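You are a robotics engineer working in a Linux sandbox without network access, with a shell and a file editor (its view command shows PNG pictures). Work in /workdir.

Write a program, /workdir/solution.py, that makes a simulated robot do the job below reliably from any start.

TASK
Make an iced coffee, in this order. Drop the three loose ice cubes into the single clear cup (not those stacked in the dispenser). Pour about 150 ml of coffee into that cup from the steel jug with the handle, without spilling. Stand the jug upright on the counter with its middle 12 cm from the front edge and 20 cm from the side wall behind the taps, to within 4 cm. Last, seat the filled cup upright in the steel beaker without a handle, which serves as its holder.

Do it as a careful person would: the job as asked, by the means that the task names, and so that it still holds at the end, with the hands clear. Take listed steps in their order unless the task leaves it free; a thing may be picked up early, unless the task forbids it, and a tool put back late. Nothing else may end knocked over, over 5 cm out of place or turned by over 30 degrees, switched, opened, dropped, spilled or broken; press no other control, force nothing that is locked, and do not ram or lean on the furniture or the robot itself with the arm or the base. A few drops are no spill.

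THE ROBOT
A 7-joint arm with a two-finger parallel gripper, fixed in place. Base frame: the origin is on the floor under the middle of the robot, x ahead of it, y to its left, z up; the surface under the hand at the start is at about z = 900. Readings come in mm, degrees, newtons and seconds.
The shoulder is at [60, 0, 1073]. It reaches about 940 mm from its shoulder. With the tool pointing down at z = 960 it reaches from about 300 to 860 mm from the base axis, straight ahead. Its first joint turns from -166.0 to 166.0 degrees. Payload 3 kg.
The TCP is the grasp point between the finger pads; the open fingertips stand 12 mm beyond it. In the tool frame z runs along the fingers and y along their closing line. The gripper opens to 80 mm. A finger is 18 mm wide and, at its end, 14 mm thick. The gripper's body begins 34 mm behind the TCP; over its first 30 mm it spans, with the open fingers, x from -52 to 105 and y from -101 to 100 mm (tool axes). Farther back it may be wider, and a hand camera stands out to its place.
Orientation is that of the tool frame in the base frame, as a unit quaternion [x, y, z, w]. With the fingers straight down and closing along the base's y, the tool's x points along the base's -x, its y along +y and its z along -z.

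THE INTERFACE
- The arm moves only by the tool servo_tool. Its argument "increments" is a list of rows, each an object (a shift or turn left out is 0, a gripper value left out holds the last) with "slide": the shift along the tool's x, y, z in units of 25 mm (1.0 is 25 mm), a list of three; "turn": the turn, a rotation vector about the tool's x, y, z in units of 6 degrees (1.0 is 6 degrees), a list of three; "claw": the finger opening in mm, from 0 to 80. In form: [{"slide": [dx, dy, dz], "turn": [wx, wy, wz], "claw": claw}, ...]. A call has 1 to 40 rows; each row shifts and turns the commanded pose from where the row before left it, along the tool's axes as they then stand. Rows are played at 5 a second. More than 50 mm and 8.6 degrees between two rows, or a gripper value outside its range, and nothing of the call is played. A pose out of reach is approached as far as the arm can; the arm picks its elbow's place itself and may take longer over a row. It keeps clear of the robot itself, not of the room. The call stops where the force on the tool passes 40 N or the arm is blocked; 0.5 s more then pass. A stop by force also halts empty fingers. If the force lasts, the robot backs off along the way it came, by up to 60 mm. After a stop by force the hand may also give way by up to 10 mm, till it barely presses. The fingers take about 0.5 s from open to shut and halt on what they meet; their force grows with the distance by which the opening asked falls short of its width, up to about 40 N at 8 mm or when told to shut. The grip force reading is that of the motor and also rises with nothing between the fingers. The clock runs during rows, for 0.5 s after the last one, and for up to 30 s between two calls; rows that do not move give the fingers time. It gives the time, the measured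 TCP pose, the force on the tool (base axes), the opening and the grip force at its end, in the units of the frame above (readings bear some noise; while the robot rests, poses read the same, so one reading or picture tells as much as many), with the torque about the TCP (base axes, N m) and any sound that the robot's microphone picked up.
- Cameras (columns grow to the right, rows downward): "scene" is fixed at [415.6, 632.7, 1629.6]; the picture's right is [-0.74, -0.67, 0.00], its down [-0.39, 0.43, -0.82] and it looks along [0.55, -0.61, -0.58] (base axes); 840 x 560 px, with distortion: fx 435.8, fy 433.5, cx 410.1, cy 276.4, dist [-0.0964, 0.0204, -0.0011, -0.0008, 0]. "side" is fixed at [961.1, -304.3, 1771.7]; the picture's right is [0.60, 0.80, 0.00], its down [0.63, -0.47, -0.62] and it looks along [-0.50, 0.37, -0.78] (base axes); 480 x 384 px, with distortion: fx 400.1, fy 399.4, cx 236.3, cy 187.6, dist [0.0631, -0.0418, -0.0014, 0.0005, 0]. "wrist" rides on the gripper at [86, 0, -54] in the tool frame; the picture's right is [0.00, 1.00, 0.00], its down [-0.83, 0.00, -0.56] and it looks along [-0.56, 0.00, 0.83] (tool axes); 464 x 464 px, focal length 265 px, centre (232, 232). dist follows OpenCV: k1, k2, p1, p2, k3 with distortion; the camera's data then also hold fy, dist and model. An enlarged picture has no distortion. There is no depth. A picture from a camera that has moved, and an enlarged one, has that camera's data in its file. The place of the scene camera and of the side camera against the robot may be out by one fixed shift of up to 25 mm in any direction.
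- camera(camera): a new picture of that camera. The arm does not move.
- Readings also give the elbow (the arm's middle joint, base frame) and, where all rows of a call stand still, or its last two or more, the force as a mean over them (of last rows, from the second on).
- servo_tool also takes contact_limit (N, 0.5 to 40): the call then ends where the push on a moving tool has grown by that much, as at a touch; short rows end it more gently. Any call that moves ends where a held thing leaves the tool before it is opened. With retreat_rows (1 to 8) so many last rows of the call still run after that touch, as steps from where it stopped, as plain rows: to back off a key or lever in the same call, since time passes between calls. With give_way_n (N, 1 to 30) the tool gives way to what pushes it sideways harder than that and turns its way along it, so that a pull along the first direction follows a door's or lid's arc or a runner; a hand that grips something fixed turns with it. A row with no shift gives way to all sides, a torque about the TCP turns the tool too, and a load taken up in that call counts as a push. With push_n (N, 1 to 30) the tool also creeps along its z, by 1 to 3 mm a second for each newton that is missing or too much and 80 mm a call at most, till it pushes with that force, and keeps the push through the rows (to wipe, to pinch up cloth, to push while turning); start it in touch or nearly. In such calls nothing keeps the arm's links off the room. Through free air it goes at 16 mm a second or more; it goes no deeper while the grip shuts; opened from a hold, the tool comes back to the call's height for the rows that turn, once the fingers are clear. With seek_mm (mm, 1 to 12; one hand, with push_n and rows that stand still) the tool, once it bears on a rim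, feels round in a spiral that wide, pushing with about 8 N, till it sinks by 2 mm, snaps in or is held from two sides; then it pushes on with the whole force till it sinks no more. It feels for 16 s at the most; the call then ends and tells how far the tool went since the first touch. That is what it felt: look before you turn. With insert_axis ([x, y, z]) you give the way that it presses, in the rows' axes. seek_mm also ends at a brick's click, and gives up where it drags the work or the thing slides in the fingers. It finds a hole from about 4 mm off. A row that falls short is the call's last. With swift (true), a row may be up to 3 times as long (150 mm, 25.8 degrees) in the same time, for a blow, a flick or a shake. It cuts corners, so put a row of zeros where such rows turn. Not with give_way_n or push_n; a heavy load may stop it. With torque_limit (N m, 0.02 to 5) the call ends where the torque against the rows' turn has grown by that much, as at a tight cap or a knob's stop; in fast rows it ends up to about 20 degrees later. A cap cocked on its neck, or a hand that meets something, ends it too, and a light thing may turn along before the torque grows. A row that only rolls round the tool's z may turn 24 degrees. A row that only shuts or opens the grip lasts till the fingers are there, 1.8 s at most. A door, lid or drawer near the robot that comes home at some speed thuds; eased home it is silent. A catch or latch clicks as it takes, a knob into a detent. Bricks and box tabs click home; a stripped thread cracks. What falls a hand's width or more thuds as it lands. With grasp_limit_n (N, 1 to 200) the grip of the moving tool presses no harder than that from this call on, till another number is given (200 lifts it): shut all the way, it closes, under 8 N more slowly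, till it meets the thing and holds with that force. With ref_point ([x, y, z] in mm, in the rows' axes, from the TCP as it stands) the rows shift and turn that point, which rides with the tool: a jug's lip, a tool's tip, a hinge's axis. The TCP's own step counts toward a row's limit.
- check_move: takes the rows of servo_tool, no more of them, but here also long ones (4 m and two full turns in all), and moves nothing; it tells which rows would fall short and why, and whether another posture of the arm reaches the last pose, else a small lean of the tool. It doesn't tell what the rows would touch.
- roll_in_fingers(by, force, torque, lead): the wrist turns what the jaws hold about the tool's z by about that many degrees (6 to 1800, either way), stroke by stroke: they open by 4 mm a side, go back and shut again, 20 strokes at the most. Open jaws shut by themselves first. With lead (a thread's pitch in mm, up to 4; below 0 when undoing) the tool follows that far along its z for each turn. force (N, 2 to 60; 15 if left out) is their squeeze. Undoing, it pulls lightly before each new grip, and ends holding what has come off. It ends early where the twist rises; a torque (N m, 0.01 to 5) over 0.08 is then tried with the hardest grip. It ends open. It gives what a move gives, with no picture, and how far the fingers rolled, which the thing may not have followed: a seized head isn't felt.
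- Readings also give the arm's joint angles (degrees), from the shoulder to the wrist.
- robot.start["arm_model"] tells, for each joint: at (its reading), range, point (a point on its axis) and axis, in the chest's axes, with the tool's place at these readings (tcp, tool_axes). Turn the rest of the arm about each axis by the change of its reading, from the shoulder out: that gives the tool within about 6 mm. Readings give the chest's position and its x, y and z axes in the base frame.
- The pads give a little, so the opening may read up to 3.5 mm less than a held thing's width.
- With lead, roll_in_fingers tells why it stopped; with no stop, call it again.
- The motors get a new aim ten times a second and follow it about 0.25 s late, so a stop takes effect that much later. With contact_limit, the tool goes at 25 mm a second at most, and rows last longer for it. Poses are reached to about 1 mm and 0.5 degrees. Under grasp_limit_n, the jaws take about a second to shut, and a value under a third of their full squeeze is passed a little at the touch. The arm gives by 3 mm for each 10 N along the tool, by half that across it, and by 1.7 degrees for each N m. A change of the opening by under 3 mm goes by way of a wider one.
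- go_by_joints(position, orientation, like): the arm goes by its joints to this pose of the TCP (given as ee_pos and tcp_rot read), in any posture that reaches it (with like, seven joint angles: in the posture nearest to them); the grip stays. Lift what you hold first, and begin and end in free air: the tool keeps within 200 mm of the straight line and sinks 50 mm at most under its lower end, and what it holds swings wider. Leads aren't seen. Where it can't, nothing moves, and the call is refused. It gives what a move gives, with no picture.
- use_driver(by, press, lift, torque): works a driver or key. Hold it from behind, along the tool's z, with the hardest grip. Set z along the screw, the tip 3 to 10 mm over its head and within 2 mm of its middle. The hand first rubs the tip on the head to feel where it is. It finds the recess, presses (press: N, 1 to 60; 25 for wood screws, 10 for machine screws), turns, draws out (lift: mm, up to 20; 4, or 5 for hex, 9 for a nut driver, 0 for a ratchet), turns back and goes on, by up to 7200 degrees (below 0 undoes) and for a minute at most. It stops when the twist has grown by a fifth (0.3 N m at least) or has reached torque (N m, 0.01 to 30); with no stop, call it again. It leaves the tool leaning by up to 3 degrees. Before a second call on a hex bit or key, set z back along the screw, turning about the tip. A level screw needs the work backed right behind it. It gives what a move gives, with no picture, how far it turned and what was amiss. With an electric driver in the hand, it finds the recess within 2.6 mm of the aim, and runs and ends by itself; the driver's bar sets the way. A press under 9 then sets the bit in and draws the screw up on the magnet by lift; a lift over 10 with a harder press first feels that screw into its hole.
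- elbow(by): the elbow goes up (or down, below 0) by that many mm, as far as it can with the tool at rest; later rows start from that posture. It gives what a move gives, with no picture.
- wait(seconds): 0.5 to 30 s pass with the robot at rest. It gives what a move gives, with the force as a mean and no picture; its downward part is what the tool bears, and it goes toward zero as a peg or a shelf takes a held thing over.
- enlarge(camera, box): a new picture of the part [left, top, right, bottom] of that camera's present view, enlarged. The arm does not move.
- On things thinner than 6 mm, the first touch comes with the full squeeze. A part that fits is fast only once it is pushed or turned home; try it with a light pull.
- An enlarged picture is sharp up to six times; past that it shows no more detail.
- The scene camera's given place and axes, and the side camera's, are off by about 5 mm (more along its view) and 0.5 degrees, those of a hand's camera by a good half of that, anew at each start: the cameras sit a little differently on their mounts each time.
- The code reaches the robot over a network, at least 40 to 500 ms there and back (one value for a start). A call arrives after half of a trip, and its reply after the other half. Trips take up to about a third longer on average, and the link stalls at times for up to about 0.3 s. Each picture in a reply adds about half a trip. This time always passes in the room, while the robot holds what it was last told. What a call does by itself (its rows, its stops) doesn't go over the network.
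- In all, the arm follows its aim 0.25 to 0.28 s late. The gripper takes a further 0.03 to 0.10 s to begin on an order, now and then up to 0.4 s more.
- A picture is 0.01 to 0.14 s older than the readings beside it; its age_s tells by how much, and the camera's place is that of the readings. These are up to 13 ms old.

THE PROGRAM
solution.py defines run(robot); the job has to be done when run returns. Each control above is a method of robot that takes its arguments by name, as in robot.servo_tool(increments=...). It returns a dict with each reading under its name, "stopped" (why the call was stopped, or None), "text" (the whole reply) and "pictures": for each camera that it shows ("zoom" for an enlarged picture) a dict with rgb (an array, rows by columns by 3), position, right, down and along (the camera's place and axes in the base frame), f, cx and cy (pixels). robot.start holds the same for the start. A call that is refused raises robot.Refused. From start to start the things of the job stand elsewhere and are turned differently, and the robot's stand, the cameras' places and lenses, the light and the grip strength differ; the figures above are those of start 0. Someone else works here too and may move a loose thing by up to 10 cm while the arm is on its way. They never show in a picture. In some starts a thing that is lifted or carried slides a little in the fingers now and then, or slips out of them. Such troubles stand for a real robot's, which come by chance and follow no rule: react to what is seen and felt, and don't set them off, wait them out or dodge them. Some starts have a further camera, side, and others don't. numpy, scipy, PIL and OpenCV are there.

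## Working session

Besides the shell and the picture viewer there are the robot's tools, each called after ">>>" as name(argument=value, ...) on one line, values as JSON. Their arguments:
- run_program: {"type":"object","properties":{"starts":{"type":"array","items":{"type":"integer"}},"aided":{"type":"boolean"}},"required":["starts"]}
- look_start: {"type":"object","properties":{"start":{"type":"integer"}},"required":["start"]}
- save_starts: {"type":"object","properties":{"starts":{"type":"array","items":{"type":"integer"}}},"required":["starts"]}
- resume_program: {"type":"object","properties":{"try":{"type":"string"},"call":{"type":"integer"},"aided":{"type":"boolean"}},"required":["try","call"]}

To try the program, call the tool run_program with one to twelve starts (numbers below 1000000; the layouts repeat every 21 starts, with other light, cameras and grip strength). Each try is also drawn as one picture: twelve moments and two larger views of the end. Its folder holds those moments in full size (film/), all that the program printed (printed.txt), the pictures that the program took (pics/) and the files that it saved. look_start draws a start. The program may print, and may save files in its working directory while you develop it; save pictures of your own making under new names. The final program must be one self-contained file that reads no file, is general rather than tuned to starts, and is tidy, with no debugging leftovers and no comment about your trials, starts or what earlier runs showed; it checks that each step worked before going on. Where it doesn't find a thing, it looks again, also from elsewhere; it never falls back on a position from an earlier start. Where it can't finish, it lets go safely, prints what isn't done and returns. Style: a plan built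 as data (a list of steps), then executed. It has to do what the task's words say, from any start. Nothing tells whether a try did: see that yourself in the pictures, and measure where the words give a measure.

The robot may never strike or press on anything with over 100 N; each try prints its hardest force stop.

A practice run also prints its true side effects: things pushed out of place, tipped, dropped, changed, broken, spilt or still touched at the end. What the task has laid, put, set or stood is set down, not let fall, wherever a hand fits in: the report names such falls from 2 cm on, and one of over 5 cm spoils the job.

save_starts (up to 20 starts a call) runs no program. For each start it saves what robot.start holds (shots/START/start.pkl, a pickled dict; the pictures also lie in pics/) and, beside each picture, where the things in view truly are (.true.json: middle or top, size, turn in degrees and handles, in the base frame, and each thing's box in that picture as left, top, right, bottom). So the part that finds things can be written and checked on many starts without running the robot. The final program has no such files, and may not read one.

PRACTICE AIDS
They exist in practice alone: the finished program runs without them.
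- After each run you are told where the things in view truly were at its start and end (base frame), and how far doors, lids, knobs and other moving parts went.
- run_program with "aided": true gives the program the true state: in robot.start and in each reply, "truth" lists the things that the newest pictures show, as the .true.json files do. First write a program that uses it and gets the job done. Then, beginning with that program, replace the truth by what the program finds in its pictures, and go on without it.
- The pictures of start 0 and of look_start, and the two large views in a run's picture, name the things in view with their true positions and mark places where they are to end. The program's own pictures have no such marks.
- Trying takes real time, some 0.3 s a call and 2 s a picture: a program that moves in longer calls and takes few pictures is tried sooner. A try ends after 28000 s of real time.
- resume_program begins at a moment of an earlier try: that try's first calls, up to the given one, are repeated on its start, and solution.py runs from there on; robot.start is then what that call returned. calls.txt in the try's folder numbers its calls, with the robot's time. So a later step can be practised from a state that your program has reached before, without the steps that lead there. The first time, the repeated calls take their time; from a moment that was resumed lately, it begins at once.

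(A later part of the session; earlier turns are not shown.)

```bash
cd /workdir; ls; wc -l src/*.py dev/*.py; cat src/a_geometry.py src/b_arm.py src/c_world.py
```

```text
__pycache__
a1.py
a2.py
a3.py
a4.py
a5.py
b1.py
b2.py
b3.py
b4.py
build.py
dev
ds.py
fake.py
geo.py
kin0.py
lay.py
lg.py
lib.py
log.pkl
mont.py
mounts.pkl
nulllog.pkl
pics
runs
shots
solution.py
src
src_v1
start0
t1.py
t10.py
t11.py
t12.py
t2.py
t3.py
t4.py
t5.py
t6.py
t7.py
t8.py
t9.py
tab.py
v
xlib.py
  118 src/a_geometry.py
  104 src/b_arm.py
  137 src/c_world.py
   96 src/d_view.py
  117 src/e_sight.py
  182 src/f_motion.py
  133 src/g_ways.py
  374 src/h_job.py
   36 dev/exp_grip.py
   40 dev/log.py
   38 dev/truth_eyes.py
 1375 total
"""Make an iced coffee: ice into the cup, coffee onto it, the jug to its place, the cup into its holder.

Lengths are in mm and angles in degrees. A pose is a 4 x 4 matrix; most functions take stacks of them.
The counter's frame has its origin on the worktop where the front edge meets the side wall, x toward
the back, y along the front edge and z up.
"""
import itertools
from dataclasses import dataclass, field, replace
from functools import cached_property

import cv2
import numpy as np
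from scipy import ndimage
from scipy.optimize import least_squares, minimize
from scipy.sparse.csgraph import dijkstra
from scipy.spatial.distance import cdist
from scipy.spatial.transform import Rotation


class Trouble(Exception):
    """A step cannot be finished as it was begun."""


class NoWay(Trouble):
    """The arm has no room for what was asked."""


# ---------------------------------------------------------------- poses

def shift(x=0.0, y=0.0, z=0.0):
    x, y, z = np.broadcast_arrays(x, y, z)
    pose = np.tile(np.eye(4), x.shape + (1, 1))
    pose[..., :3, 3] = np.stack([x, y, z], -1)
    return pose


def at(point):
    return shift(*np.moveaxis(np.asarray(point, float), -1, 0))


def turn(axis, angle):
    angle = np.radians(angle)
    i, j = {"x": (1, 2), "y": (2, 0), "z": (0, 1)}[axis]
    pose = np.tile(np.eye(4), np.shape(angle) + (1, 1))
    pose[..., i, i] = pose[..., j, j] = np.cos(angle)
    pose[..., j, i] = np.sin(angle)
    pose[..., i, j] = -np.sin(angle)
    return pose


def inverse(pose):
    return np.linalg.inv(pose)


def place(pose):
    return pose[..., :3, 3]


def apply(pose, points):
    """The points (..., n, 3), given in the pose's frame, in the frame above it."""
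    return np.asarray(points) @ np.swapaxes(pose[..., :3, :3], -1, -2) + pose[..., None, :3, 3]


def length(vector):
    return np.linalg.norm(vector, axis=-1)


def heading(pose):
    return np.degrees(np.arctan2(pose[..., 1, 0], pose[..., 0, 0]))


def tilt(pose):
    return np.degrees(np.arccos(np.clip(pose[..., 2, 2], -1, 1)))


def wrap(angle, period=360):
    return (angle + period / 2) % period - period / 2


def turn_between(a, b):
    """The rotation vector (radians, outer axes) that turns pose a into pose b."""
    change = b[..., :3, :3] @ np.swapaxes(a[..., :3, :3], -1, -2)
    return Rotation.from_matrix(change.reshape(-1, 3, 3)).as_rotvec().reshape(change.shape[:-1])


def turned(vector):
    vector = np.asarray(vector, float)
    pose = np.tile(np.eye(4), vector.shape[:-1] + (1, 1))
    pose[..., :3, :3] = Rotation.from_rotvec(vector.reshape(-1, 3)).as_matrix().reshape(vector.shape + (3,))
    return pose


def gap_between(a, b):
    """How far two poses are apart, in mm and in degrees."""
    return length(place(a) - place(b)), np.degrees(length(turn_between(a, b)))


def line(a, b, count):
    """Poses on the straight way from a to b, without a; the new axis comes before the matrices."""
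    a, b = np.broadcast_arrays(a, b)
    share = np.arange(1, count + 1)[:, None] / count
    poses = turned(turn_between(a, b)[..., None, :] * share) @ a[..., None, :, :]
    poses[..., :3, 3] = place(a)[..., None, :] + (place(b) - place(a))[..., None, :] * share
    return poses


def grid(*values):
    """All combinations of the values, one flat array for each argument."""
    return np.array(list(itertools.product(*values)), float).T


def ring(radius, height, count):
    angle = np.arange(count) * 2 * np.pi / count
    return np.stack([radius * np.cos(angle), radius * np.sin(angle), np.full(count, float(height))], -1)


DOWN = turn("y", 180)


# ---------------------------------------------------------------- the arm

# Each joint: link length, twist and offset (modified Denavit-Hartenberg), its angle at reading 0, its sense.
JOINTS = [(0, 0, 0, 0, 1), (0, -90, 0, 0, 1), (0, 90, 316, 0, 1), (82.5, 90, 0, 0, -1),
          (-82.5, -90, 384, 0, 1), (0, 90, 0, 180, -1), (88, 90, 0, 45, 1)]
FLANGE_TO_TOOL = shift(z=207) @ turn("z", 135)
STRAIGHT_ELBOW = 31

# Balls (x, y, z, radius) that cover the links, by joint number, and the hand, in the tool's frame.
LINK_BALLS = {
    2: [(0, 0, -160, 62), (0, 0, -110, 62), (0, 0, -60, 58), (20, 10, -15, 58), (82, 20, 0, 58), (82, 60, 0, 56)],
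    3: [(0, 0, 20, 58), (0, 0, 60, 56), (-82, 60, 0, 58), (-82, 100, 0, 60)],
    4: [(0, 0, -230, 60), (0, 35, -185, 54), (0, 75, -140, 40), (0, 85, -100, 38), (0, 88, -62, 40),
        (0, 50, 0, 58), (0, 82, 0, 56)],
    5: [(0, 0, 8, 56), (45, 12, 0, 52), (88, 38, 0, 52), (88, -5, 0, 49), (88, -40, 0, 47)],
    6: [(0, 0, 78, 48)],
}
HAND_BALLS = np.array(
    [(0, y, -53, 20) for y in np.linspace(-85, 85, 13)] + [(0, y, -79, 28) for y in np.linspace(-77, 77, 8)]
    + [(0, s * y, -116, r) for s in (-1, 1) for y, r in ((58, 30), (84, 22))]
    + [(-40, y, z, 17) for y in (-8, 8) for z in (-56, -80)]
    + [(97, 0, -70, 27), (72, 0, -82, 12), (50, 0, -92, 13)])
FINGER_TIP = 12
CAMERA_IN_TOOL = shift(86, 0, -54) @ turn("y", -34.26) @ turn("z", 90)


def finger_balls(opening):
    return np.array([(0, s * (opening / 2 + y), z, r) for s in (-1, 1)
                     for y, z, r in ((7, 3, 9), (7, -8, 10), (16, -24, 12))])


class Arm:
    """Kinematics for stacks of joint angles."""

    def __init__(self, start):
        model = start["arm_model"]
        self.shoulder = np.add(start["chest position"], model["point"][0])
        self.low, self.high = np.array(model["range"], float).T
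        self.low[3] = STRAIGHT_ELBOW
        self.links = [turn("x", twist) @ shift(reach, 0, offset) for reach, twist, offset, _, _ in JOINTS]
        self.links[0] = at(self.shoulder)
        self.zero, self.sense = np.array(JOINTS)[:, 3:].T

    def frames(self, joints):
        """The poses of the seven links and of the tool."""
        turns = turn("z", self.zero + self.sense * joints)
        frames = [np.eye(4)]
        for k, link in enumerate(self.links):
            frames.append(frames[-1] @ link @ turns[..., k, :, :])
        return frames[1:] + [frames[-1] @ FLANGE_TO_TOOL]

    def tool(self, joints):
        return self.frames(joints)[-1]

    def solve(self, joints, goal, rounds=3):
        """Move the joints by as little as it takes to reach the goal; tell where that worked."""
        for count in range(rounds + 1):
            *links, tool = self.frames(joints)
            error = np.concatenate([(place(goal) - place(tool)) / 400, turn_between(tool, goal)], -1)
            if count == rounds:
                return joints, length(error) < 0.004
            axes = np.stack([link[..., :3, 2] for link in links], -2) * self.sense[:, None]
            levers = place(tool)[..., None, :] - np.stack([place(link) for link in links], -2)
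            jacobian = np.concatenate([np.cross(axes, levers) / 400, axes], -1)
            square = np.swapaxes(jacobian, -1, -2) @ jacobian + 2e-4 * np.eye(6)
            step = np.degrees(jacobian @ np.linalg.solve(square, error[..., None]))[..., 0]
            step /= np.maximum(1, np.abs(step).max(-1, keepdims=True) / 25)
            joints = np.clip(joints + step, self.low, self.high)

    def postures(self, goals, swings):
        """Postures for each goal, with the elbow swung to several sides: (index of the goal, joints)."""
        index, swing = grid(range(len(goals)), swings)
        index = index.astype(int)
        goals = goals[index]
        away = place(goals) - 200 * goals[:, :3, 2] - self.shoulder
        joints = np.tile([0.0, -15, 0, 115, 0, 75, 0], (len(goals), 1))
        joints[:, 0] = np.degrees(np.arctan2(away[:, 1], away[:, 0])) + swing
        joints[:, 2] = -swing
        roll = heading(inverse(self.tool(joints)) @ goals)
        middle = (self.low[6] + self.high[6]) / 2
        joints[:, 6] = np.clip(middle + wrap(roll - middle), self.low[6] + 10, self.high[6] - 10)
        joints, reached = self.solve(joints, goals, 14)
        return index[reached], joints[reached]

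    def follow(self, joints, paths):
        """The joints along each path (n, steps, 4, 4), and which paths the arm can follow smoothly."""
        joints = np.broadcast_to(joints, (len(paths), 7))
        trail = np.repeat(joints[:, None], paths.shape[1] + 1, 1)
        alive = np.arange(len(paths))
        for k in range(paths.shape[1]):
            if len(alive):
                moved, reached = self.solve(trail[alive, k], paths[alive, k])
                smooth = np.abs(moved - trail[alive, k]).max(-1) < 30
                trail[alive, k + 1] = moved
                alive = alive[reached & smooth]
        return trail[:, 1:], np.isin(np.arange(len(paths)), alive)

    def strain(self, joints):
        """0 for an easy posture, about 1 for each joint at its end."""
        room = np.minimum(joints - self.low, self.high - joints)
        easy = np.array([25, 20, 25, 18, 25, 15, 25])
        return (np.clip(1 - room / easy, 0, 1) ** 2).sum(-1) + (joints[..., 2] / 150) ** 2


# ---------------------------------------------------------------- the workplace

COUNTER_HEIGHT = 900
TALLEST = 120

# The fixed furniture in the counter's frame. Boxes: x, y and z ranges.
BOXES = [
    ((0, 1400), (-50, 0), (0, 1100)),           # side wall
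    ((-440, -80), (-300, -140), (-900, 640)),   # order kiosk
    ((-400, -260), (-140, -40), (20, 100)),     # its shelf
    ((42, 56), (572, 1190), (0, 204)),          # frame of the pick-up hatches
    ((42, 74), (592, 1170), (0, 174)),          # its door guides
    ((70, 304), (606, 1136), (0, 19)),          # pick-up trays
    ((88, 192), (614, 1128), (0, 46)),          # their dishes
    ((-100, 1400), (-50, 2200), (1000, 1200)),  # roof
]
MACHINE = shift(685, 385) @ turn("z", -20)
MACHINE_BOXES = [((0, 550), (-222, 222), (0, 90)), ((125, 550), (-222, 222), (0, 300)),
                 ((34, 550), (-230, 230), (283, 560))]
TAPS = [((274, 208), (316, 329)), ((334, 195), (334, 329)), ((394, 208), (351, 329))]  # foot, mouth
TAP_STEM, TAP_MOUTH, TAP_TUBE, TAP_FOOT = 270, 252, 7, 25
DRAIN, DRAIN_RADIUS = (333, 332), 57
# The robot's own column and the mast on its stand, in the base frame: middle, radius, top.
STAND = [((60, 0), 85, 1130), ((-160, 175), 35, 1700)]

# The loose things, in a frame at the middle of their foot. The jug's x points to its spout.
CUBE_SIDE, CUBE_HEIGHT = 20.5, 19
CUP_HEIGHT, CUP_RIM, CUP_WALL, CUP_FOOT, CUP_TAPER = 118, 44.3, 42.2, 28.5, 6.6
BEAKER_HEIGHT, BEAKER_RADIUS, BEAKER_BORE, BEAKER_SEAT = 88, 43.5, 37, 26
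JUG_HEIGHT, JUG_RIM, JUG_FOOT, JUG_TAPER, JUG_LIP, JUG_MIDDLE = 110, 34, 43, -4.7, 43.5, -18
# Upright cylinders (x, radius, bottom, top) that cover them as they stand ...
CYLINDERS = {
    "cube": [(0, 14, 0, 20)],
    "cup": [(0, 36, 0, 60), (0, 41, 60, 105), (0, 45, 105, 119)],
    "beaker": [(0, 44, 0, 89)],
    "jug": [(0, 43, 0, 60), (0, 38, 60, 111), (28, 15, 90, 111), (-50, 12, 30, 100), (-70, 12, 42, 92)],
}
# ... and balls that cover them as they are carried.
LOAD_BALLS = {
    "cube": np.array([(0, 0, 10, 12)]),
    "cup": np.array([(*p, r) for a, z, r in ((17, 12, 13), (20, 38, 15), (23, 68, 15), (31, 104, 14))
                     for p in ring(a, z, 8)]),
    "jug": np.array([(*p, r) for a, z, r in ((31, 11, 13), (27, 36, 15), (22, 66, 16), (23, 98, 13))
                     for p in ring(a, z, 10)]
                    + [(35, 0, 103, 9), (-52, 0, 91, 10), (-68, 0, 82, 11), (-72, 0, 62, 11), (-58, 0, 44, 11)]),
}


@dataclass(eq=False)
class Thing:
    kind: str
    pose: np.ndarray


def outside(*excess):
    """The signed distance to a solid, from the amounts by which a point passes its bounds."""
    return np.sqrt(sum(np.maximum(e, 0) ** 2 for e in excess)) + np.minimum(np.maximum.reduce(excess), 0)


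def box_distance(coordinates, ranges):
    return outside(*[np.abs(c - (a + b) / 2) - (b - a) / 2 for c, (a, b) in zip(coordinates, ranges)])


def cylinder_distance(coordinates, middle, radius, bottom, top):
    x, y, z = coordinates
    across = np.sqrt((x - float(middle[0])) ** 2 + (y - float(middle[1])) ** 2)
    return outside(across - radius, np.abs(z - (bottom + top) / 2) - (top - bottom) / 2)


def tap_distance(coordinates, foot, mouth):
    x, y, z = coordinates
    arch = float(length(np.subtract(mouth, foot))) / 2
    ex, ey = (mouth[0] - foot[0]) / arch / 2, (mouth[1] - foot[1]) / arch / 2
    along = (x - foot[0]) * ex + (y - foot[1]) * ey - arch
    aside = (x - foot[0]) * ey - (y - foot[1]) * ex
    above = np.sqrt(along ** 2 + (z - TAP_STEM) ** 2) - arch
    below = np.minimum(np.abs(along + arch), np.sqrt((along - arch) ** 2 + np.maximum(TAP_MOUTH - z, 0) ** 2))
    tube = np.sqrt(np.where(z > TAP_STEM, above, below) ** 2 + aside ** 2) - TAP_TUBE
    return np.minimum.reduce([tube, cylinder_distance(coordinates, foot, TAP_FOOT, 0, 10),
                              cylinder_distance(coordinates, foot, 13, 0, 28)])


def coordinates_in(pose, points):
    return np.ascontiguousarray(apply(inverse(pose), points.reshape(-1, 3)).T, np.float32)


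@dataclass
class World:
    """Where the counter and the loose things are, in the base frame."""
    counter: np.ndarray
    things: list = field(default_factory=list)
    unseen: float = 0.0  # up to this height there may be things whose place isn't known

    def one(self, kind):
        return next((thing for thing in self.things if thing.kind == kind), None)

    def standing(self, x, y, angle=0.0):
        """The pose of something that stands at this place of the counter."""
        return self.counter @ shift(x, y) @ turn("z", angle)

    def on_counter(self, points):
        return apply(inverse(self.counter), np.reshape(points, (-1, 3))).reshape(np.shape(points))

    def distance(self, points, without=(), worktop=True):
        """How far the points are from the furniture and from the loose things, but for those named."""
        here, machine = coordinates_in(self.counter, points), coordinates_in(self.counter @ MACHINE, points)
        parts = [box_distance(here, box) for box in BOXES] + [box_distance(machine, box) for box in MACHINE_BOXES]
        parts += [tap_distance(here, *tap) for tap in TAPS]
        if worktop:
            parts.append(outside(-here[0], here[2] - self.unseen))
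        for thing in self.things:
            if thing not in without:
                for x, *size in CYLINDERS[thing.kind]:
                    parts.append(cylinder_distance(here, self.on_counter(place(thing.pose @ shift(x))), *size))
        return np.minimum.reduce(parts).reshape(points.shape[:-1])

    def clearance(self, poses, balls, without=(), worktop=True):
        """The least room round balls that ride with the poses."""
        flat = poses.reshape(-1, 4, 4)
        room = [(self.distance(apply(flat[k:k + 600], balls[:, :3]), without, worktop) - balls[:, 3]).min(-1)
                for k in range(0, len(flat), 600)]
        return np.concatenate(room + [[]]).reshape(poses.shape[:-2])

    def arm_clearance(self, arm, joints):
        """The least room round the links, and between the moving parts and the robot's stand."""
        frames = arm.frames(joints)
        room = np.full(joints.shape[:-1], np.inf)
        for k, balls in [*LINK_BALLS.items(), (7, HAND_BALLS)]:
            balls = np.array(balls, float)
            if k < 7:
                room = np.minimum(room, self.clearance(frames[k], balls))
            points = np.moveaxis(apply(frames[k], balls[:, :3]), -1, 0)
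            for middle, radius, top in STAND[k < 5:]:
                room = np.minimum(room, (cylinder_distance(points, middle, radius, 0, top) - balls[:, 3]).min(-1))
        return room
```

```bash
cd /workdir; cat src/d_view.py src/e_sight.py
```

```text
# ---------------------------------------------------------------- pictures

WRIST_SIZE, WRIST_FOCUS = 464, 265.4
PALM_ROW = 420
FAINT = 0.002  # the power of an edge that counts half


@dataclass
class View:
    """A camera's pose (x right, y down, z ahead), its lens, its picture and the pixels that are free of the hand."""
    pose: np.ndarray
    focus: tuple = (WRIST_FOCUS, WRIST_FOCUS)
    centre: tuple = (WRIST_SIZE / 2, WRIST_SIZE / 2)
    distortion: tuple = (0, 0, 0, 0, 0)
    rgb: np.ndarray = None
    free: np.ndarray = None
    edge_maps: dict = field(default_factory=dict)

    @classmethod
    def of(cls, picture):
        pose = np.eye(4)
        pose[:3] = np.transpose([picture[key] for key in ("right", "down", "along", "position")])
        return cls(pose, (picture["f"], picture.get("fy", picture["f"])), (picture["cx"], picture["cy"]),
                   tuple(picture.get("dist", cls.distortion)), picture["rgb"],
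                   np.ones(picture["rgb"].shape[:2], bool))

    def project(self, points):
        """The columns and rows at which the points show; far outside the picture for those behind it."""
        x, y, z = coordinates_in(self.pose, points)
        ahead = z > 0.7 * np.hypot(x, y)
        z = np.where(ahead, z, np.inf)
        x, y = x / z, y / z
        if any(self.distortion):
            k1, k2, p1, p2, k3 = self.distortion
            square = x * x + y * y
            gain = 1 + square * (k1 + square * (k2 + square * k3))
            x, y = (x * gain + 2 * p1 * x * y + p2 * (square + 2 * x * x),
                    y * gain + 2 * p2 * x * y + p1 * (square + 2 * y * y))
        return [np.where(ahead, value * focus + centre, -1e4).astype(np.float32).reshape(points.shape[:-1])
                for value, focus, centre in zip((x, y), self.focus, self.centre)]

    def shows(self, points):
        return sample(self.free.astype(np.float32), *self.project(points)) > 0.9

    def with_free(self, *images):
        return np.dstack([*images, np.ones(self.free.shape)]).astype(np.float32) * self.free[..., None]

    @cached_property
    def tones(self):
        """How pale each pixel is (wood 0, grey about 1), and the logarithm of its brightness against the wood's."""
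        red, green, blue = np.moveaxis(cv2.GaussianBlur(self.rgb.astype(np.float32), (0, 0), 0.6), -1, 0) + 10
        ratio, light = blue / red, np.log(red + green + blue)
        wood = (green < 0.85 * red) & (ratio < 0.55)
        usual, lit = (np.median(ratio[wood]), np.median(light[wood])) if wood.mean() > 0.02 else (0.3, np.median(light))
        return np.clip((ratio - usual) / (0.95 - usual), -0.1, 1), light - lit

    @cached_property
    def maps(self):
        pale, light = self.tones
        return {"wood": self.with_free(np.clip(1.5 - 4 * pale, 0, 1)),
                "pale": self.with_free(np.clip(pale, 0, 0.5) * 2),
                "dark": self.with_free(np.clip(-light - 0.5, 0, 1))}

    def edge_map(self, blur):
        """The direction across the edges (as cosine and sine of twice its angle), weaker where they are faint."""
        blur = np.clip(round(2 * blur) / 2, 1, 12)
        if blur not in self.edge_maps:
            even = odd = power = 0
            for tone, weight in zip(self.tones, (1, 0.5)):
                y, x = np.gradient(weight * tone)
                even, odd, power = even + x * x - y * y, odd + 2 * x * y, power + x * x + y * y
            even, odd = [cv2.GaussianBlur(part, (0, 0), blur) for part in (even, odd)]
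            around = cv2.GaussianBlur(power, (0, 0), 2 * blur) + cv2.GaussianBlur(power, (0, 0), blur) + FAINT / blur
            self.edge_maps[blur] = self.with_free(1.6 * even / around, 1.6 * odd / around)
        return self.edge_maps[blur]


def sample(image, columns, rows):
    """The image's values between its pixels, and zero outside it."""
    count, width = columns.size, 1024
    maps = [np.pad(part.ravel(), (0, -count % width + width)).reshape(-1, width) for part in (columns, rows)]
    values = cv2.remap(image, *maps, cv2.INTER_LINEAR)
    return values.reshape(-1, *image.shape[2:])[:count].reshape(columns.shape + image.shape[2:])


def free_pixels(balls):
    """The part of the hand camera's picture that neither the palm nor the balls (in the tool's frame) hide."""
    columns, rows = np.meshgrid(*[(np.arange(0, WRIST_SIZE, 4) - WRIST_SIZE / 2 + 1.5) / WRIST_FOCUS] * 2)
    rays = np.stack([columns, rows, np.ones_like(rows)], -1)
    middles = apply(inverse(CAMERA_IN_TOOL), balls[:, :3])
    along = np.maximum(rays / length(rays)[..., None] @ middles.T, 0)
    free = (length(middles) ** 2 - along ** 2 > balls[:, 3] ** 2).all(-1).repeat(4, 0).repeat(4, 1)
    free[PALM_ROW:] = False
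    return free


# ---------------------------------------------------------------- matching shapes to pictures

@dataclass
class Shape:
    """What a thing looks like: short pieces of its edges (n, 2, 3), and patches (map's name, weight, points)."""
    edges: np.ndarray
    patches: tuple = ()


def edges_along(*lines, spacing):
    """Short pieces, evenly spread, of the lines through the given corners."""
    pieces = []
    for corners in map(np.array, lines):
        marks = np.concatenate([[0], np.cumsum(length(np.diff(corners, axis=0)))])
        count = max(round(marks[-1] / spacing), 1)
        ends = (np.arange(count)[:, None] + 0.5) * marks[-1] / count + (0, 0.3)
        pieces.append(np.stack([np.interp(ends, marks, values) for values in corners.T], -1))
    return np.concatenate(pieces)


def circle(radius, height, middle=(0, 0)):
    points = ring(radius, height, 120) + (*middle, 0)
    return np.concatenate([points, points[:1]])


def agreement(views, shape, poses, blur):
    """How well the views show the shape at each pose, up to about 1. blur is in mm."""
    chunks = np.array_split(poses, 1 + len(poses) * len(shape.edges) // 200000)
    if len(chunks) > 1:
        return np.concatenate([agreement(views, shape, chunk, blur) for chunk in chunks])
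    ends = [apply(poses, shape.edges[:, k]) for k in (0, 1)]
    sums = np.zeros((1 + len(shape.patches), 2, len(poses)))
    for view in views:
        (columns, rows), (next_columns, next_rows) = view.project(ends[0]), view.project(ends[1])
        distance = np.median(length(ends[0][:, 0] - place(view.pose)))
        even, odd, free = np.moveaxis(sample(view.edge_map(blur * view.focus[0] / distance), columns, rows), -1, 0)
        x, y = next_columns - columns, next_rows - rows
        sums[0] += ((even * (y * y - x * x) - odd * 2 * x * y) / (x * x + y * y + 1e-9)).mean(-1), free.mean(-1)
        for total, (name, _, points) in zip(sums[1:], shape.patches):
            total += sample(view.maps[name], *view.project(apply(poses, points))).mean(-2).T
    weights = [1] + [weight for _, weight, _ in shape.patches]
    return weights @ (sums[:, 0] / np.maximum(sums[:, 1], 0.3 * len(views)))


def peak(score, reach, step, rounds=3):
    """Where within ±reach score(*values) is highest, and how high: on a grid first, then ever finer."""
    tried = grid(*[np.arange(-r, r + s / 2, s) for r, s in zip(reach, step)])
    for level in np.arange(2 * rounds + 1) // 2:
        scores = score(*tried)
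        best = tried[:, scores.argmax()]
        tried = best[:, None] + grid(*[(-s, 0, s) for s in np.divide(step, 2 ** (level + 1))])
    return best, scores.max()


# ---------------------------------------------------------------- the hand camera's mount

def fit_mount(views, opening):
    """How the hand camera sits against its given pose, from where the open finger pads show."""
    corners = np.array([(8.9, 2, 9.5), (8.9, 8.7, 9.5), (8.9, 8.7, -4.9),
                        (8.9, 7.7, -4.9), (-8.3, 7.7, -4.9), (-8.3, 3, -4.9)]) + (0, opening / 2, 0)
    pads = Shape(edges_along(*[corners[k:k + 3] * (1, side, 1) for k in (0, 3) for side in (-1, 1)], spacing=1.5))
    views = [replace(view, pose=CAMERA_IN_TOOL, free=np.ones_like(view.free), edge_maps={}) for view in views]
    offset, score = peak(lambda *offset: agreement(views, pads, shift(*offset), 0.4), (9, 7, 11), (1, 1, 1))
    return inverse(CAMERA_IN_TOOL) @ at(-offset) @ CAMERA_IN_TOOL if score > 0.5 else np.eye(4)


# ---------------------------------------------------------------- the loose things

def disc(radius, height):
    return np.concatenate([ring(radius, height, 10), ring(radius / 2, height, 5)])


def jug_rim():
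    angle = np.linspace(-np.pi, np.pi, 181)
    radius = 34.6 + (JUG_LIP - 34.6) * np.exp(-(np.degrees(angle) / 19) ** 2)
    return np.stack([radius * np.cos(angle), radius * np.sin(angle), np.full(181, JUG_HEIGHT - 0.8)], -1)


def jug_shape():
    angle = np.radians(np.linspace(70, 170, 12))
    sides = [np.stack([22 * np.cos(angle) - 51.5, np.full(12, y), 24 * np.sin(angle) + 73], -1) for y in (-7.8, 7.8)]
    return Shape(edges_along(jug_rim(), *sides, spacing=5),
                 (("wood", -0.5, disc(27, JUG_HEIGHT)), ("dark", 0.2, disc(27, JUG_HEIGHT)),
                  ("pale", 0.15, np.array([(38, 0, 108), (-45, 0, 96), (-55, 0, 96), (-65, 0, 91)]))))


def cube_shape():
    square = np.array([(1, 1), (-1, 1), (-1, -1), (1, -1), (1, 1)]) * 9.8
    lines = [np.column_stack([square, np.full(5, z)]) for z in (2, 16)] + [[(*c, 2), (*c, 16)] for c in square[:4]]
    return Shape(edges_along(*lines, spacing=4.5),
                 (("pale", 0.6, grid((-7, 0, 7), (-7, 0, 7), (4, 14)).T), ("pale", -0.6, ring(23, 9, 16))))


SHAPES = {
    "cube": cube_shape(),
    "jug": jug_shape(),
    "cup": Shape(edges_along(circle(44.8, 116.4), circle(41.3, 105.3), circle(30.5, 4), spacing=9)),
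    "beaker": Shape(edges_along(circle(43.8, 86.4), circle(37.2, 85.2), spacing=9),
                    (("wood", -0.5, disc(33, BEAKER_HEIGHT)), ("dark", -0.2, ring(40.5, 86, 16)))),
}
# For each kind: how far its turn is searched, and the agreement that shows it to be there.
TURNS = {"cube": 45, "jug": 24, "cup": 0, "beaker": 0}
ENOUGH = {"cube": 0.4, "jug": 0.4, "cup": 0.35, "beaker": 0.35}


def fit_near(views, kind, pose, reach, turns):
    """The pose near this one at which a standing thing agrees best with the views, and that agreement."""
    for blur, step, rounds in ((2, (3, 3, 9), 1), (1, (1, 1, 3), 2)):
        def moved(x, y, angle):
            return pose @ shift(x, y) @ turn("z", angle)

        best, score = peak(lambda *move: agreement(views, SHAPES[kind], moved(*move), blur),
                           (reach, reach, turns), step if turns else (*step[:2], 1e-3), rounds)
        pose, reach, turns = moved(*best), 2, min(turns, 6)
    return pose, score
```

```bash
cd /workdir; cat src/f_motion.py src/g_ways.py
```

```text
# ---------------------------------------------------------------- moving

# The longest shift and turn of one row.
SWIFT, STEADY, SLOW, FEELING = (32, 8), (18, 5), (10, 2.5), (3, 1.5)
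# The room that the links, the hand, the fingers and a load need at the least.
LEAST_ROOM = np.array([17, 7, 1, 2])[:, None, None]
ROUTE_STEPS = 24


@dataclass
class Ways:
    """Ways to do one thing: the tool's key poses for each (ways, keys, 4, 4), and what speaks against each."""
    keys: np.ndarray
    cost: np.ndarray
    opening: float
    load: np.ndarray = None  # balls in the tool's frame
    touches: tuple = ()      # the things that the hand or its load is meant to reach
    split: int = 4           # checks between two keys

    def paths(self, chosen):
        keys = self.keys[chosen]
        between = line(keys[:, :-1], keys[:, 1:], self.split) if keys.shape[1] > 1 else keys[:, :0]
        return np.concatenate([keys[:, :1], between.reshape(len(keys), -1, 4, 4)], 1)


def reading_pose(reading):
    return at(reading["ee_pos"]) @ turned(Rotation.from_quat(reading["tcp_rot"]).as_rotvec())


def eased_chunks(keys, pace):
    """Poses a row apart along the keys, in chunks that fit one call and begin and end gently."""
    distance, angle = gap_between(keys[:-1], keys[1:])
    marks = np.concatenate([[0], np.cumsum(np.maximum(distance / pace[0], angle / pace[1]) + 1e-6)])
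    chunks = int(np.ceil(marks[-1] / 36))
    size = marks[-1] / chunks
    rows = np.arange(int(np.ceil(size)) + (3 if size > 1 else 0))
    speed = np.minimum(np.minimum(rows + 1, len(rows) - rows) / 4, 1)
    for chunk in range(chunks):
        position = np.interp(size * (chunk + np.cumsum(speed) / speed.sum()), marks, np.arange(len(keys)))
        index = np.minimum(position.astype(int), len(keys) - 2)
        share = (position - index)[:, None]
        poses = turned(turn_between(keys[index], keys[index + 1]) * share) @ keys[index]
        poses[:, :3, 3] = place(keys[index]) * (1 - share) + place(keys[index + 1]) * share
        yield poses


class Driver:
    """Moves the arm along paths that it has tried in its model first, and keeps the latest readings."""

    def __init__(self, robot, world):
        self.robot, self.world, self.arm = robot, world, Arm(robot.start)
        self.random = np.random.default_rng(0)
        self.note(robot.start)

    def note(self, reading):
        self.pose, self.joints = reading_pose(reading), np.array(reading["joint angles"], float)
        self.opening = reading["opening"]
        return reading

    def play(self, keys, pace, **options):
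        """Pass through the key poses. Gives the reason if the arm was stopped."""
        for poses in eased_chunks(np.concatenate([self.pose[None], np.reshape(keys, (-1, 4, 4))]), pace):
            steps = inverse(np.concatenate([self.pose[None], poses[:-1]])) @ poses
            turns = np.degrees(turn_between(np.eye(4), steps))
            rows = [{"slide": (s / 25).tolist(), "turn": (t / 6).tolist()} for s, t in zip(place(steps), turns)]
            stopped = self.note(self.robot.servo_tool(increments=rows, **options))["stopped"]
            distance, angle = gap_between(self.pose, poses[-1])
            if stopped or distance > 12 or angle > 4:
                return stopped or "the arm fell short"
        return None

    def move(self, keys, pace, **options):
        stopped = self.play(keys, pace, **options)
        if stopped:
            raise Trouble(stopped)

    def set_opening(self, width, **options):
        if options or abs(width - self.opening) > 3:
            self.note(self.robot.servo_tool(increments=[{"claw": width}], **options))

    def weigh(self, seconds):
        """What the tool bears, in newtons."""
        return -self.note(self.robot.wait(seconds=seconds))["mean force"][2]

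    def margins(self, joints, poses, ways, near):
        """The room to spare round each part (parts, paths, steps); near the work, what is to be touched is left out."""
        world, touches = self.world, ways.touches if near else ()
        rooms = [world.arm_clearance(self.arm, joints), world.clearance(poses, HAND_BALLS, touches),
                 world.clearance(poses, finger_balls(ways.opening), touches, worktop=not near)]
        rooms.append(np.full_like(rooms[0], 99) if ways.load is None
                     else world.clearance(poses, ways.load, touches, worktop=not near))
        return np.array(rooms) - LEAST_ROOM

    def judge(self, joints, ways, chosen):
        """The cost of the chosen ways when they are begun at these joints; infinite where they can't be done."""
        cost = np.full(len(chosen), np.inf)
        if len(chosen):
            paths = ways.paths(chosen)
            trail, smooth = self.arm.follow(joints, paths)
            least = self.margins(trail[smooth], paths[smooth], ways, near=True).min(-1)
            cost[smooth] = np.where(least.min(0) < 0, np.inf, 3 * np.exp(-least / 12).sum(0)
                                    + 2 * self.arm.strain(trail[smooth]).max(-1))
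        return cost + ways.cost[chosen]

    def rate(self, ways, effort=0.0, swings=(-35, 0, 35)):
        """The least cost of each way in any posture; effort weighs how far the joints have to go to get there."""
        chosen, joints = self.arm.postures(ways.keys[:, 0], swings)
        cost = np.full(len(ways.keys), np.inf)
        np.minimum.at(cost, chosen, self.judge(joints, ways, chosen) + effort * length(joints - self.joints))
        return cost

    def prospect(self, ways):
        """What a later step will cost, without counting on a special posture or on one way alone."""
        return np.sort(self.rate(ways, swings=(0,)))[:2].mean()

    def at_ease(self, point, reach=450, rise=200):
        """A point on the way from the shoulder to this one where the hand can turn freely."""
        away = (point - self.arm.shoulder) * (1, 1, 0)
        return self.arm.shoulder + away / length(away)[..., None] * reach + np.multiply(rise, (0, 0, 1))

    def routes(self, goal, count):
        """Random arcs from here to the goal. They turn either way round, and keep a load as upright as it is."""
        share = np.linspace(0, 1, ROUTE_STEPS + 1)[None, 1:, None]
        first, last = place(self.pose), place(goal)
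        span = length(last - first)
        boldness = self.random.uniform(0, 1, (count, 1, 1))
        second, third = [end + boldness * (self.random.normal(size=(count, 1, 3)) * (30 + 0.25 * span)
                                           + self.random.uniform(0, 150 + 0.5 * span, (count, 1, 1)) * (0, 0, 1)
                                           + self.random.uniform(0, 1.2, (count, 1, 1)) ** 2 * (self.at_ease(end) - end))
                         for end in (first, last)]
        x, y, z, w = Rotation.from_rotvec(turn_between(self.pose, goal)).as_quat()
        twist = wrap(2 * np.degrees(np.arctan2(z, w)))
        rest = turn_between(self.pose, turn("z", -twist) @ goal)
        twist = twist - 360 * np.sign(twist) * (self.random.uniform(size=(count, 1)) < abs(twist) / 400)
        early, late = self.random.uniform(0, 0.4, (2, count, 1, 1)) * boldness
        done = np.clip((share - early) / (1 - early - late), 0, 1)
        poses = turn("z", twist * done[..., 0]) @ turned(rest * done) @ self.pose
        poses[..., :3, 3] = ((1 - share) ** 3 * first + 3 * (1 - share) ** 2 * share * second
                             + 3 * (1 - share) * share ** 2 * third + share ** 3 * last)
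        return poses

    def best_route(self, ways, way, count):
        """The best of some routes to the beginning of one way: (cost, poses)."""
        routes = self.routes(ways.keys[way, 0], count)
        trail, smooth = self.arm.follow(self.joints, routes)
        trail, routes = trail[smooth], routes[smooth]
        if not len(routes):
            return np.inf, None
        margins = self.margins(trail, routes, ways, near=False)
        here = self.margins(self.joints[None, None], self.pose[None, None], ways, near=False)
        needed = np.minimum(np.minimum(here, np.maximum(margins[..., -1:], 0)) - 3, 12)
        stride = length(np.diff(place(routes), axis=1, prepend=np.tile(place(self.pose), (len(routes), 1, 1))))
        lowest = np.array([(0, 0, FINGER_TIP)]) if ways.load is None else ways.load[:, :3]
        height = apply(routes, lowest)[..., 2].min(-1) - COUNTER_HEIGHT
        cost = (4 * np.exp(-margins / 25).sum(0).mean(-1) + 2 * np.exp(-margins.min(-1) / 12).sum(0)
                + (stride * np.clip(1 - height / (TALLEST + 25), 0, 1)).sum(-1) / 60 + stride.sum(-1) / 600
                + self.arm.strain(trail).max(-1) * 2 + np.abs(np.diff(trail, axis=1)).max(-1).sum(-1) / 300)
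        cost[(margins < needed).any((0, 2))] = np.inf
        best = np.argsort(cost)[:12]
        cost = cost[best] + self.judge(trail[best, -1], ways, np.full(len(best), way))
        return cost.min(), routes[best[cost.argmin()]]

    def travel(self, ways, pace, detours=2):
        """Go to the beginning of the best way that can be got to, and tell which one that is."""
        rating = self.rate(ways, effort=1 / 160)
        order = [way for way in np.argsort(rating) if np.isfinite(rating[way])]
        for tried, count in ((order[:3], 60), (order[:8], 150)):
            found = [(*self.best_route(ways, way, count), way) for way in tried]
            cost, route, way = min(found, key=lambda option: option[0], default=(np.inf, None, None))
            if np.isfinite(cost):
                self.move(route, pace)
                return way
        if not order or not detours:
            raise NoWay("no clear way leads there")
        stops = np.tile(ways.keys[order[:4], :1], (6, 1, 1, 1, 1))
        for stop, (reach, rise) in zip(stops, itertools.product((350, 450, 550), (120, 300))):
            stop[..., :3, 3] = self.at_ease(place(stop), reach, rise)
        stops = stops.reshape(-1, 1, 4, 4)
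        self.travel(Ways(stops, self.random.uniform(0, 2, len(stops)), ways.opening, ways.load), pace, 0)
        return self.travel(ways, pace, detours - 1)


# ---------------------------------------------------------------- ways to look, grip, pour and set down
# A grip is the tool's pose in the frame of the thing that it holds.

STANDOFF = 100
POUR_FROM, POUR_LIMIT = 38, 80


@dataclass
class Grips:
    """A family of grips, and what speaks against each."""
    poses: np.ndarray
    cost: np.ndarray
    opening: float       # of the fingers, before the grip and after it
    widths: tuple        # the openings that show the thing to be held
    squeeze: float = 200
    lift: int = 45


def cube_grips(opening=42):
    face, skew, lean, side = grid(range(0, 360, 90), (-24, -12, 0, 12, 24), range(-40, 41, 20), (-10, 0, 10))
    poses = turn("z", face + skew) @ turn("y", lean) @ turn("x", side) @ DOWN
    tips = np.transpose(grid((-9, 9), (-opening / 2 - 14, opening / 2 + 14), (FINGER_TIP,)))
    poses[:, :3, 3] = -4 * poses[:, :3, 2]
    poses[:, 2, 3] += 3 - apply(poses, tips)[..., 2].min(-1)
    cost = (skew / 22) ** 2 + (lean / 30) ** 2 + (side / 10) ** 2
    return Grips(poses, cost, opening, widths=(14, 30), squeeze=15, lift=STANDOFF)


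def rim_grips(side, lean, flip, radius, height, taper):
    """On a vessel's wall just under its rim, well above what is in it."""
    on_wall = shift(0, radius, height) @ turn("x", -taper) @ shift(z=np.abs(lean) / 5 - 23)
    return Grips(turn("z", side) @ on_wall @ turn("y", lean) @ DOWN @ turn("z", flip), (lean / 35) ** 2, 28, (1, 7))


def jug_grips():
    """Left or right of the handle, best leaning back with the camera toward the spout; and which of them can pour.

    A pinch on the handle itself can't keep the full jug from swinging.
    """
    right, back, lean, blind = grid((0, 1), range(-30, 46, 15), range(-30, 46, 15), (0, 1))
    grips = rim_grips(np.where(right, 180 - back, back), np.where(right, lean, -lean), 180 * (right == blind),
                      JUG_RIM, JUG_HEIGHT, JUG_TAPER)
    can_pour = (back >= 0) & (lean >= 0) & ((blind > 0) | (back + lean >= 30))
    grips.cost = np.where(can_pour, ((lean - 30) / 25) ** 2 + 3 * blind, 3 + grips.cost)
    return grips, np.flatnonzero(can_pour)


CUP_SIDES = range(0, 360, 15)
CUP_GRIPS = rim_grips(*grid(CUP_SIDES, range(-45, 46, 15), (0, 180)), CUP_WALL, CUP_HEIGHT, CUP_TAPER)
JUG_GRIPS, POURING_GRIPS = jug_grips()
GRIPS = {"cube": cube_grips(), "cup": CUP_GRIPS, "jug": JUG_GRIPS}


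@dataclass
class Hold:
    """A thing in the fingers."""
    thing: Thing
    grip: np.ndarray

    def balls(self):
        """The balls that cover it, in the tool's frame."""
        balls = LOAD_BALLS[self.thing.kind]
        return np.column_stack([apply(inverse(self.grip), balls[:, :3]), balls[:, 3]])


def ways_to_take(thing, prospects=0.0):
    grips = GRIPS[thing.kind]
    there = thing.pose @ grips.poses
    before = there @ shift(z=-STANDOFF) if thing.kind == "cube" else shift(z=STANDOFF) @ there
    return Ways(np.stack([before, there], 1), grips.cost + prospects, grips.opening, touches=(thing,))


def ways_to_drop(hold, cup):
    side, lean = grid(range(0, 360, 20), range(-45, 46, 15))
    there = cup.pose @ shift(z=CUP_HEIGHT + 2) @ turn("z", side) @ turn("y", lean) @ DOWN
    return Ways(np.stack([there @ shift(z=-70), there], 1), (lean / 30) ** 2, 30, hold.balls(), (cup,))


def pouring(angle):
    """The jug's pose at this tilt, in a frame at the cup's foot: its lip low over the cup, its belly clear."""
    behind = np.interp(angle, (0, POUR_FROM), (72, 13))
    above = 11 + 31 / np.tan(np.radians(np.maximum(angle, POUR_FROM)))
    return shift(-behind, 0, CUP_HEIGHT + above) @ turn("y", angle) @ shift(-JUG_LIP, 0, -JUG_HEIGHT)


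def ways_to_pour(hold, cup):
    sides = turn("z", np.arange(0, 360, 15))[:, None]
    keys = cup.pose @ sides @ pouring(np.array([0, POUR_FROM / 2, POUR_FROM, 50, 63, POUR_LIMIT - 4])) @ hold.grip
    return Ways(keys, np.zeros(len(keys)), 5, hold.balls(), touches=(hold.thing,), split=2)


def ways_to_set(hold, poses, cost=0.0, height=50, into=None):
    """Straight down from this height to one of the poses, and up again with open fingers."""
    keys = np.stack([shift(z=height) @ poses, poses, shift(z=STANDOFF) @ poses], 1) @ hold.grip
    return Ways(keys, np.zeros(len(keys)) + cost, GRIPS[hold.thing.kind].opening, hold.balls(), (hold.thing, into), split=3)


def ways_to_stand(hold, world, goal):
    """The goal comes to lie between the middle of the jug's body and that of the whole jug."""
    return ways_to_set(hold, world.standing(*goal, np.arange(0, 360, 15)) @ shift(-JUG_MIDDLE / 2))


def ways_to_seat(hold, beaker):
    seats = beaker.pose @ shift(z=BEAKER_SEAT) @ turn("z", np.arange(0, 360, 10))
    return ways_to_set(hold, seats, height=BEAKER_HEIGHT - BEAKER_SEAT + 25, into=beaker)


def free_places(world, thing, goal, turns=(0,)):
    """Poses on bare worktop with room all round, and away from the jug's goal."""
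    x, y, angle = grid(range(150, 481, 55), range(290, 601, 50), turns)
    poses = world.standing(x, y, angle)
    room = world.distance(place(poses @ shift(z=15)), without=(thing,), worktop=False)
    return poses[(room > 85) & (np.hypot(x - DRAIN[0], y - DRAIN[1]) > DRAIN_RADIUS + 50)
                 & (np.hypot(x - goal[0], y - goal[1]) > 180)]


def viewpoints(point, distance):
    """Tool poses from which the hand camera has the point a little above the middle of its picture."""
    slant, side, roll = grid((0, 15, 30, 45), range(0, 360, 45), range(0, 360, 30))
    slant, side, roll = [values[(slant > 0) | (side == 0)] for values in (slant, side, roll)]
    sight = at(point) @ turn("z", side) @ turn("y", slant) @ DOWN @ turn("z", roll) @ shift(z=-distance)
    return sight @ turn("x", -14) @ inverse(CAMERA_IN_TOOL), (slant / 30) ** 2


def viewpoints_with(point, grip):
    """Tool poses round the point that keep the load upright and above everything."""
    side, x, y, z = grid(range(0, 360, 30), range(-150, 151, 75), range(-150, 151, 75), (135, 190))
    poses = shift(point[0], point[1], COUNTER_HEIGHT + z) @ turn("z", side) @ shift(x, y) @ grip
    sight = place(poses @ CAMERA_IN_TOOL) - point
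    slant = np.degrees(np.arccos(sight[:, 2] / length(sight)))
    return poses, (slant / 30) ** 2 + (z - 135) / 100
```

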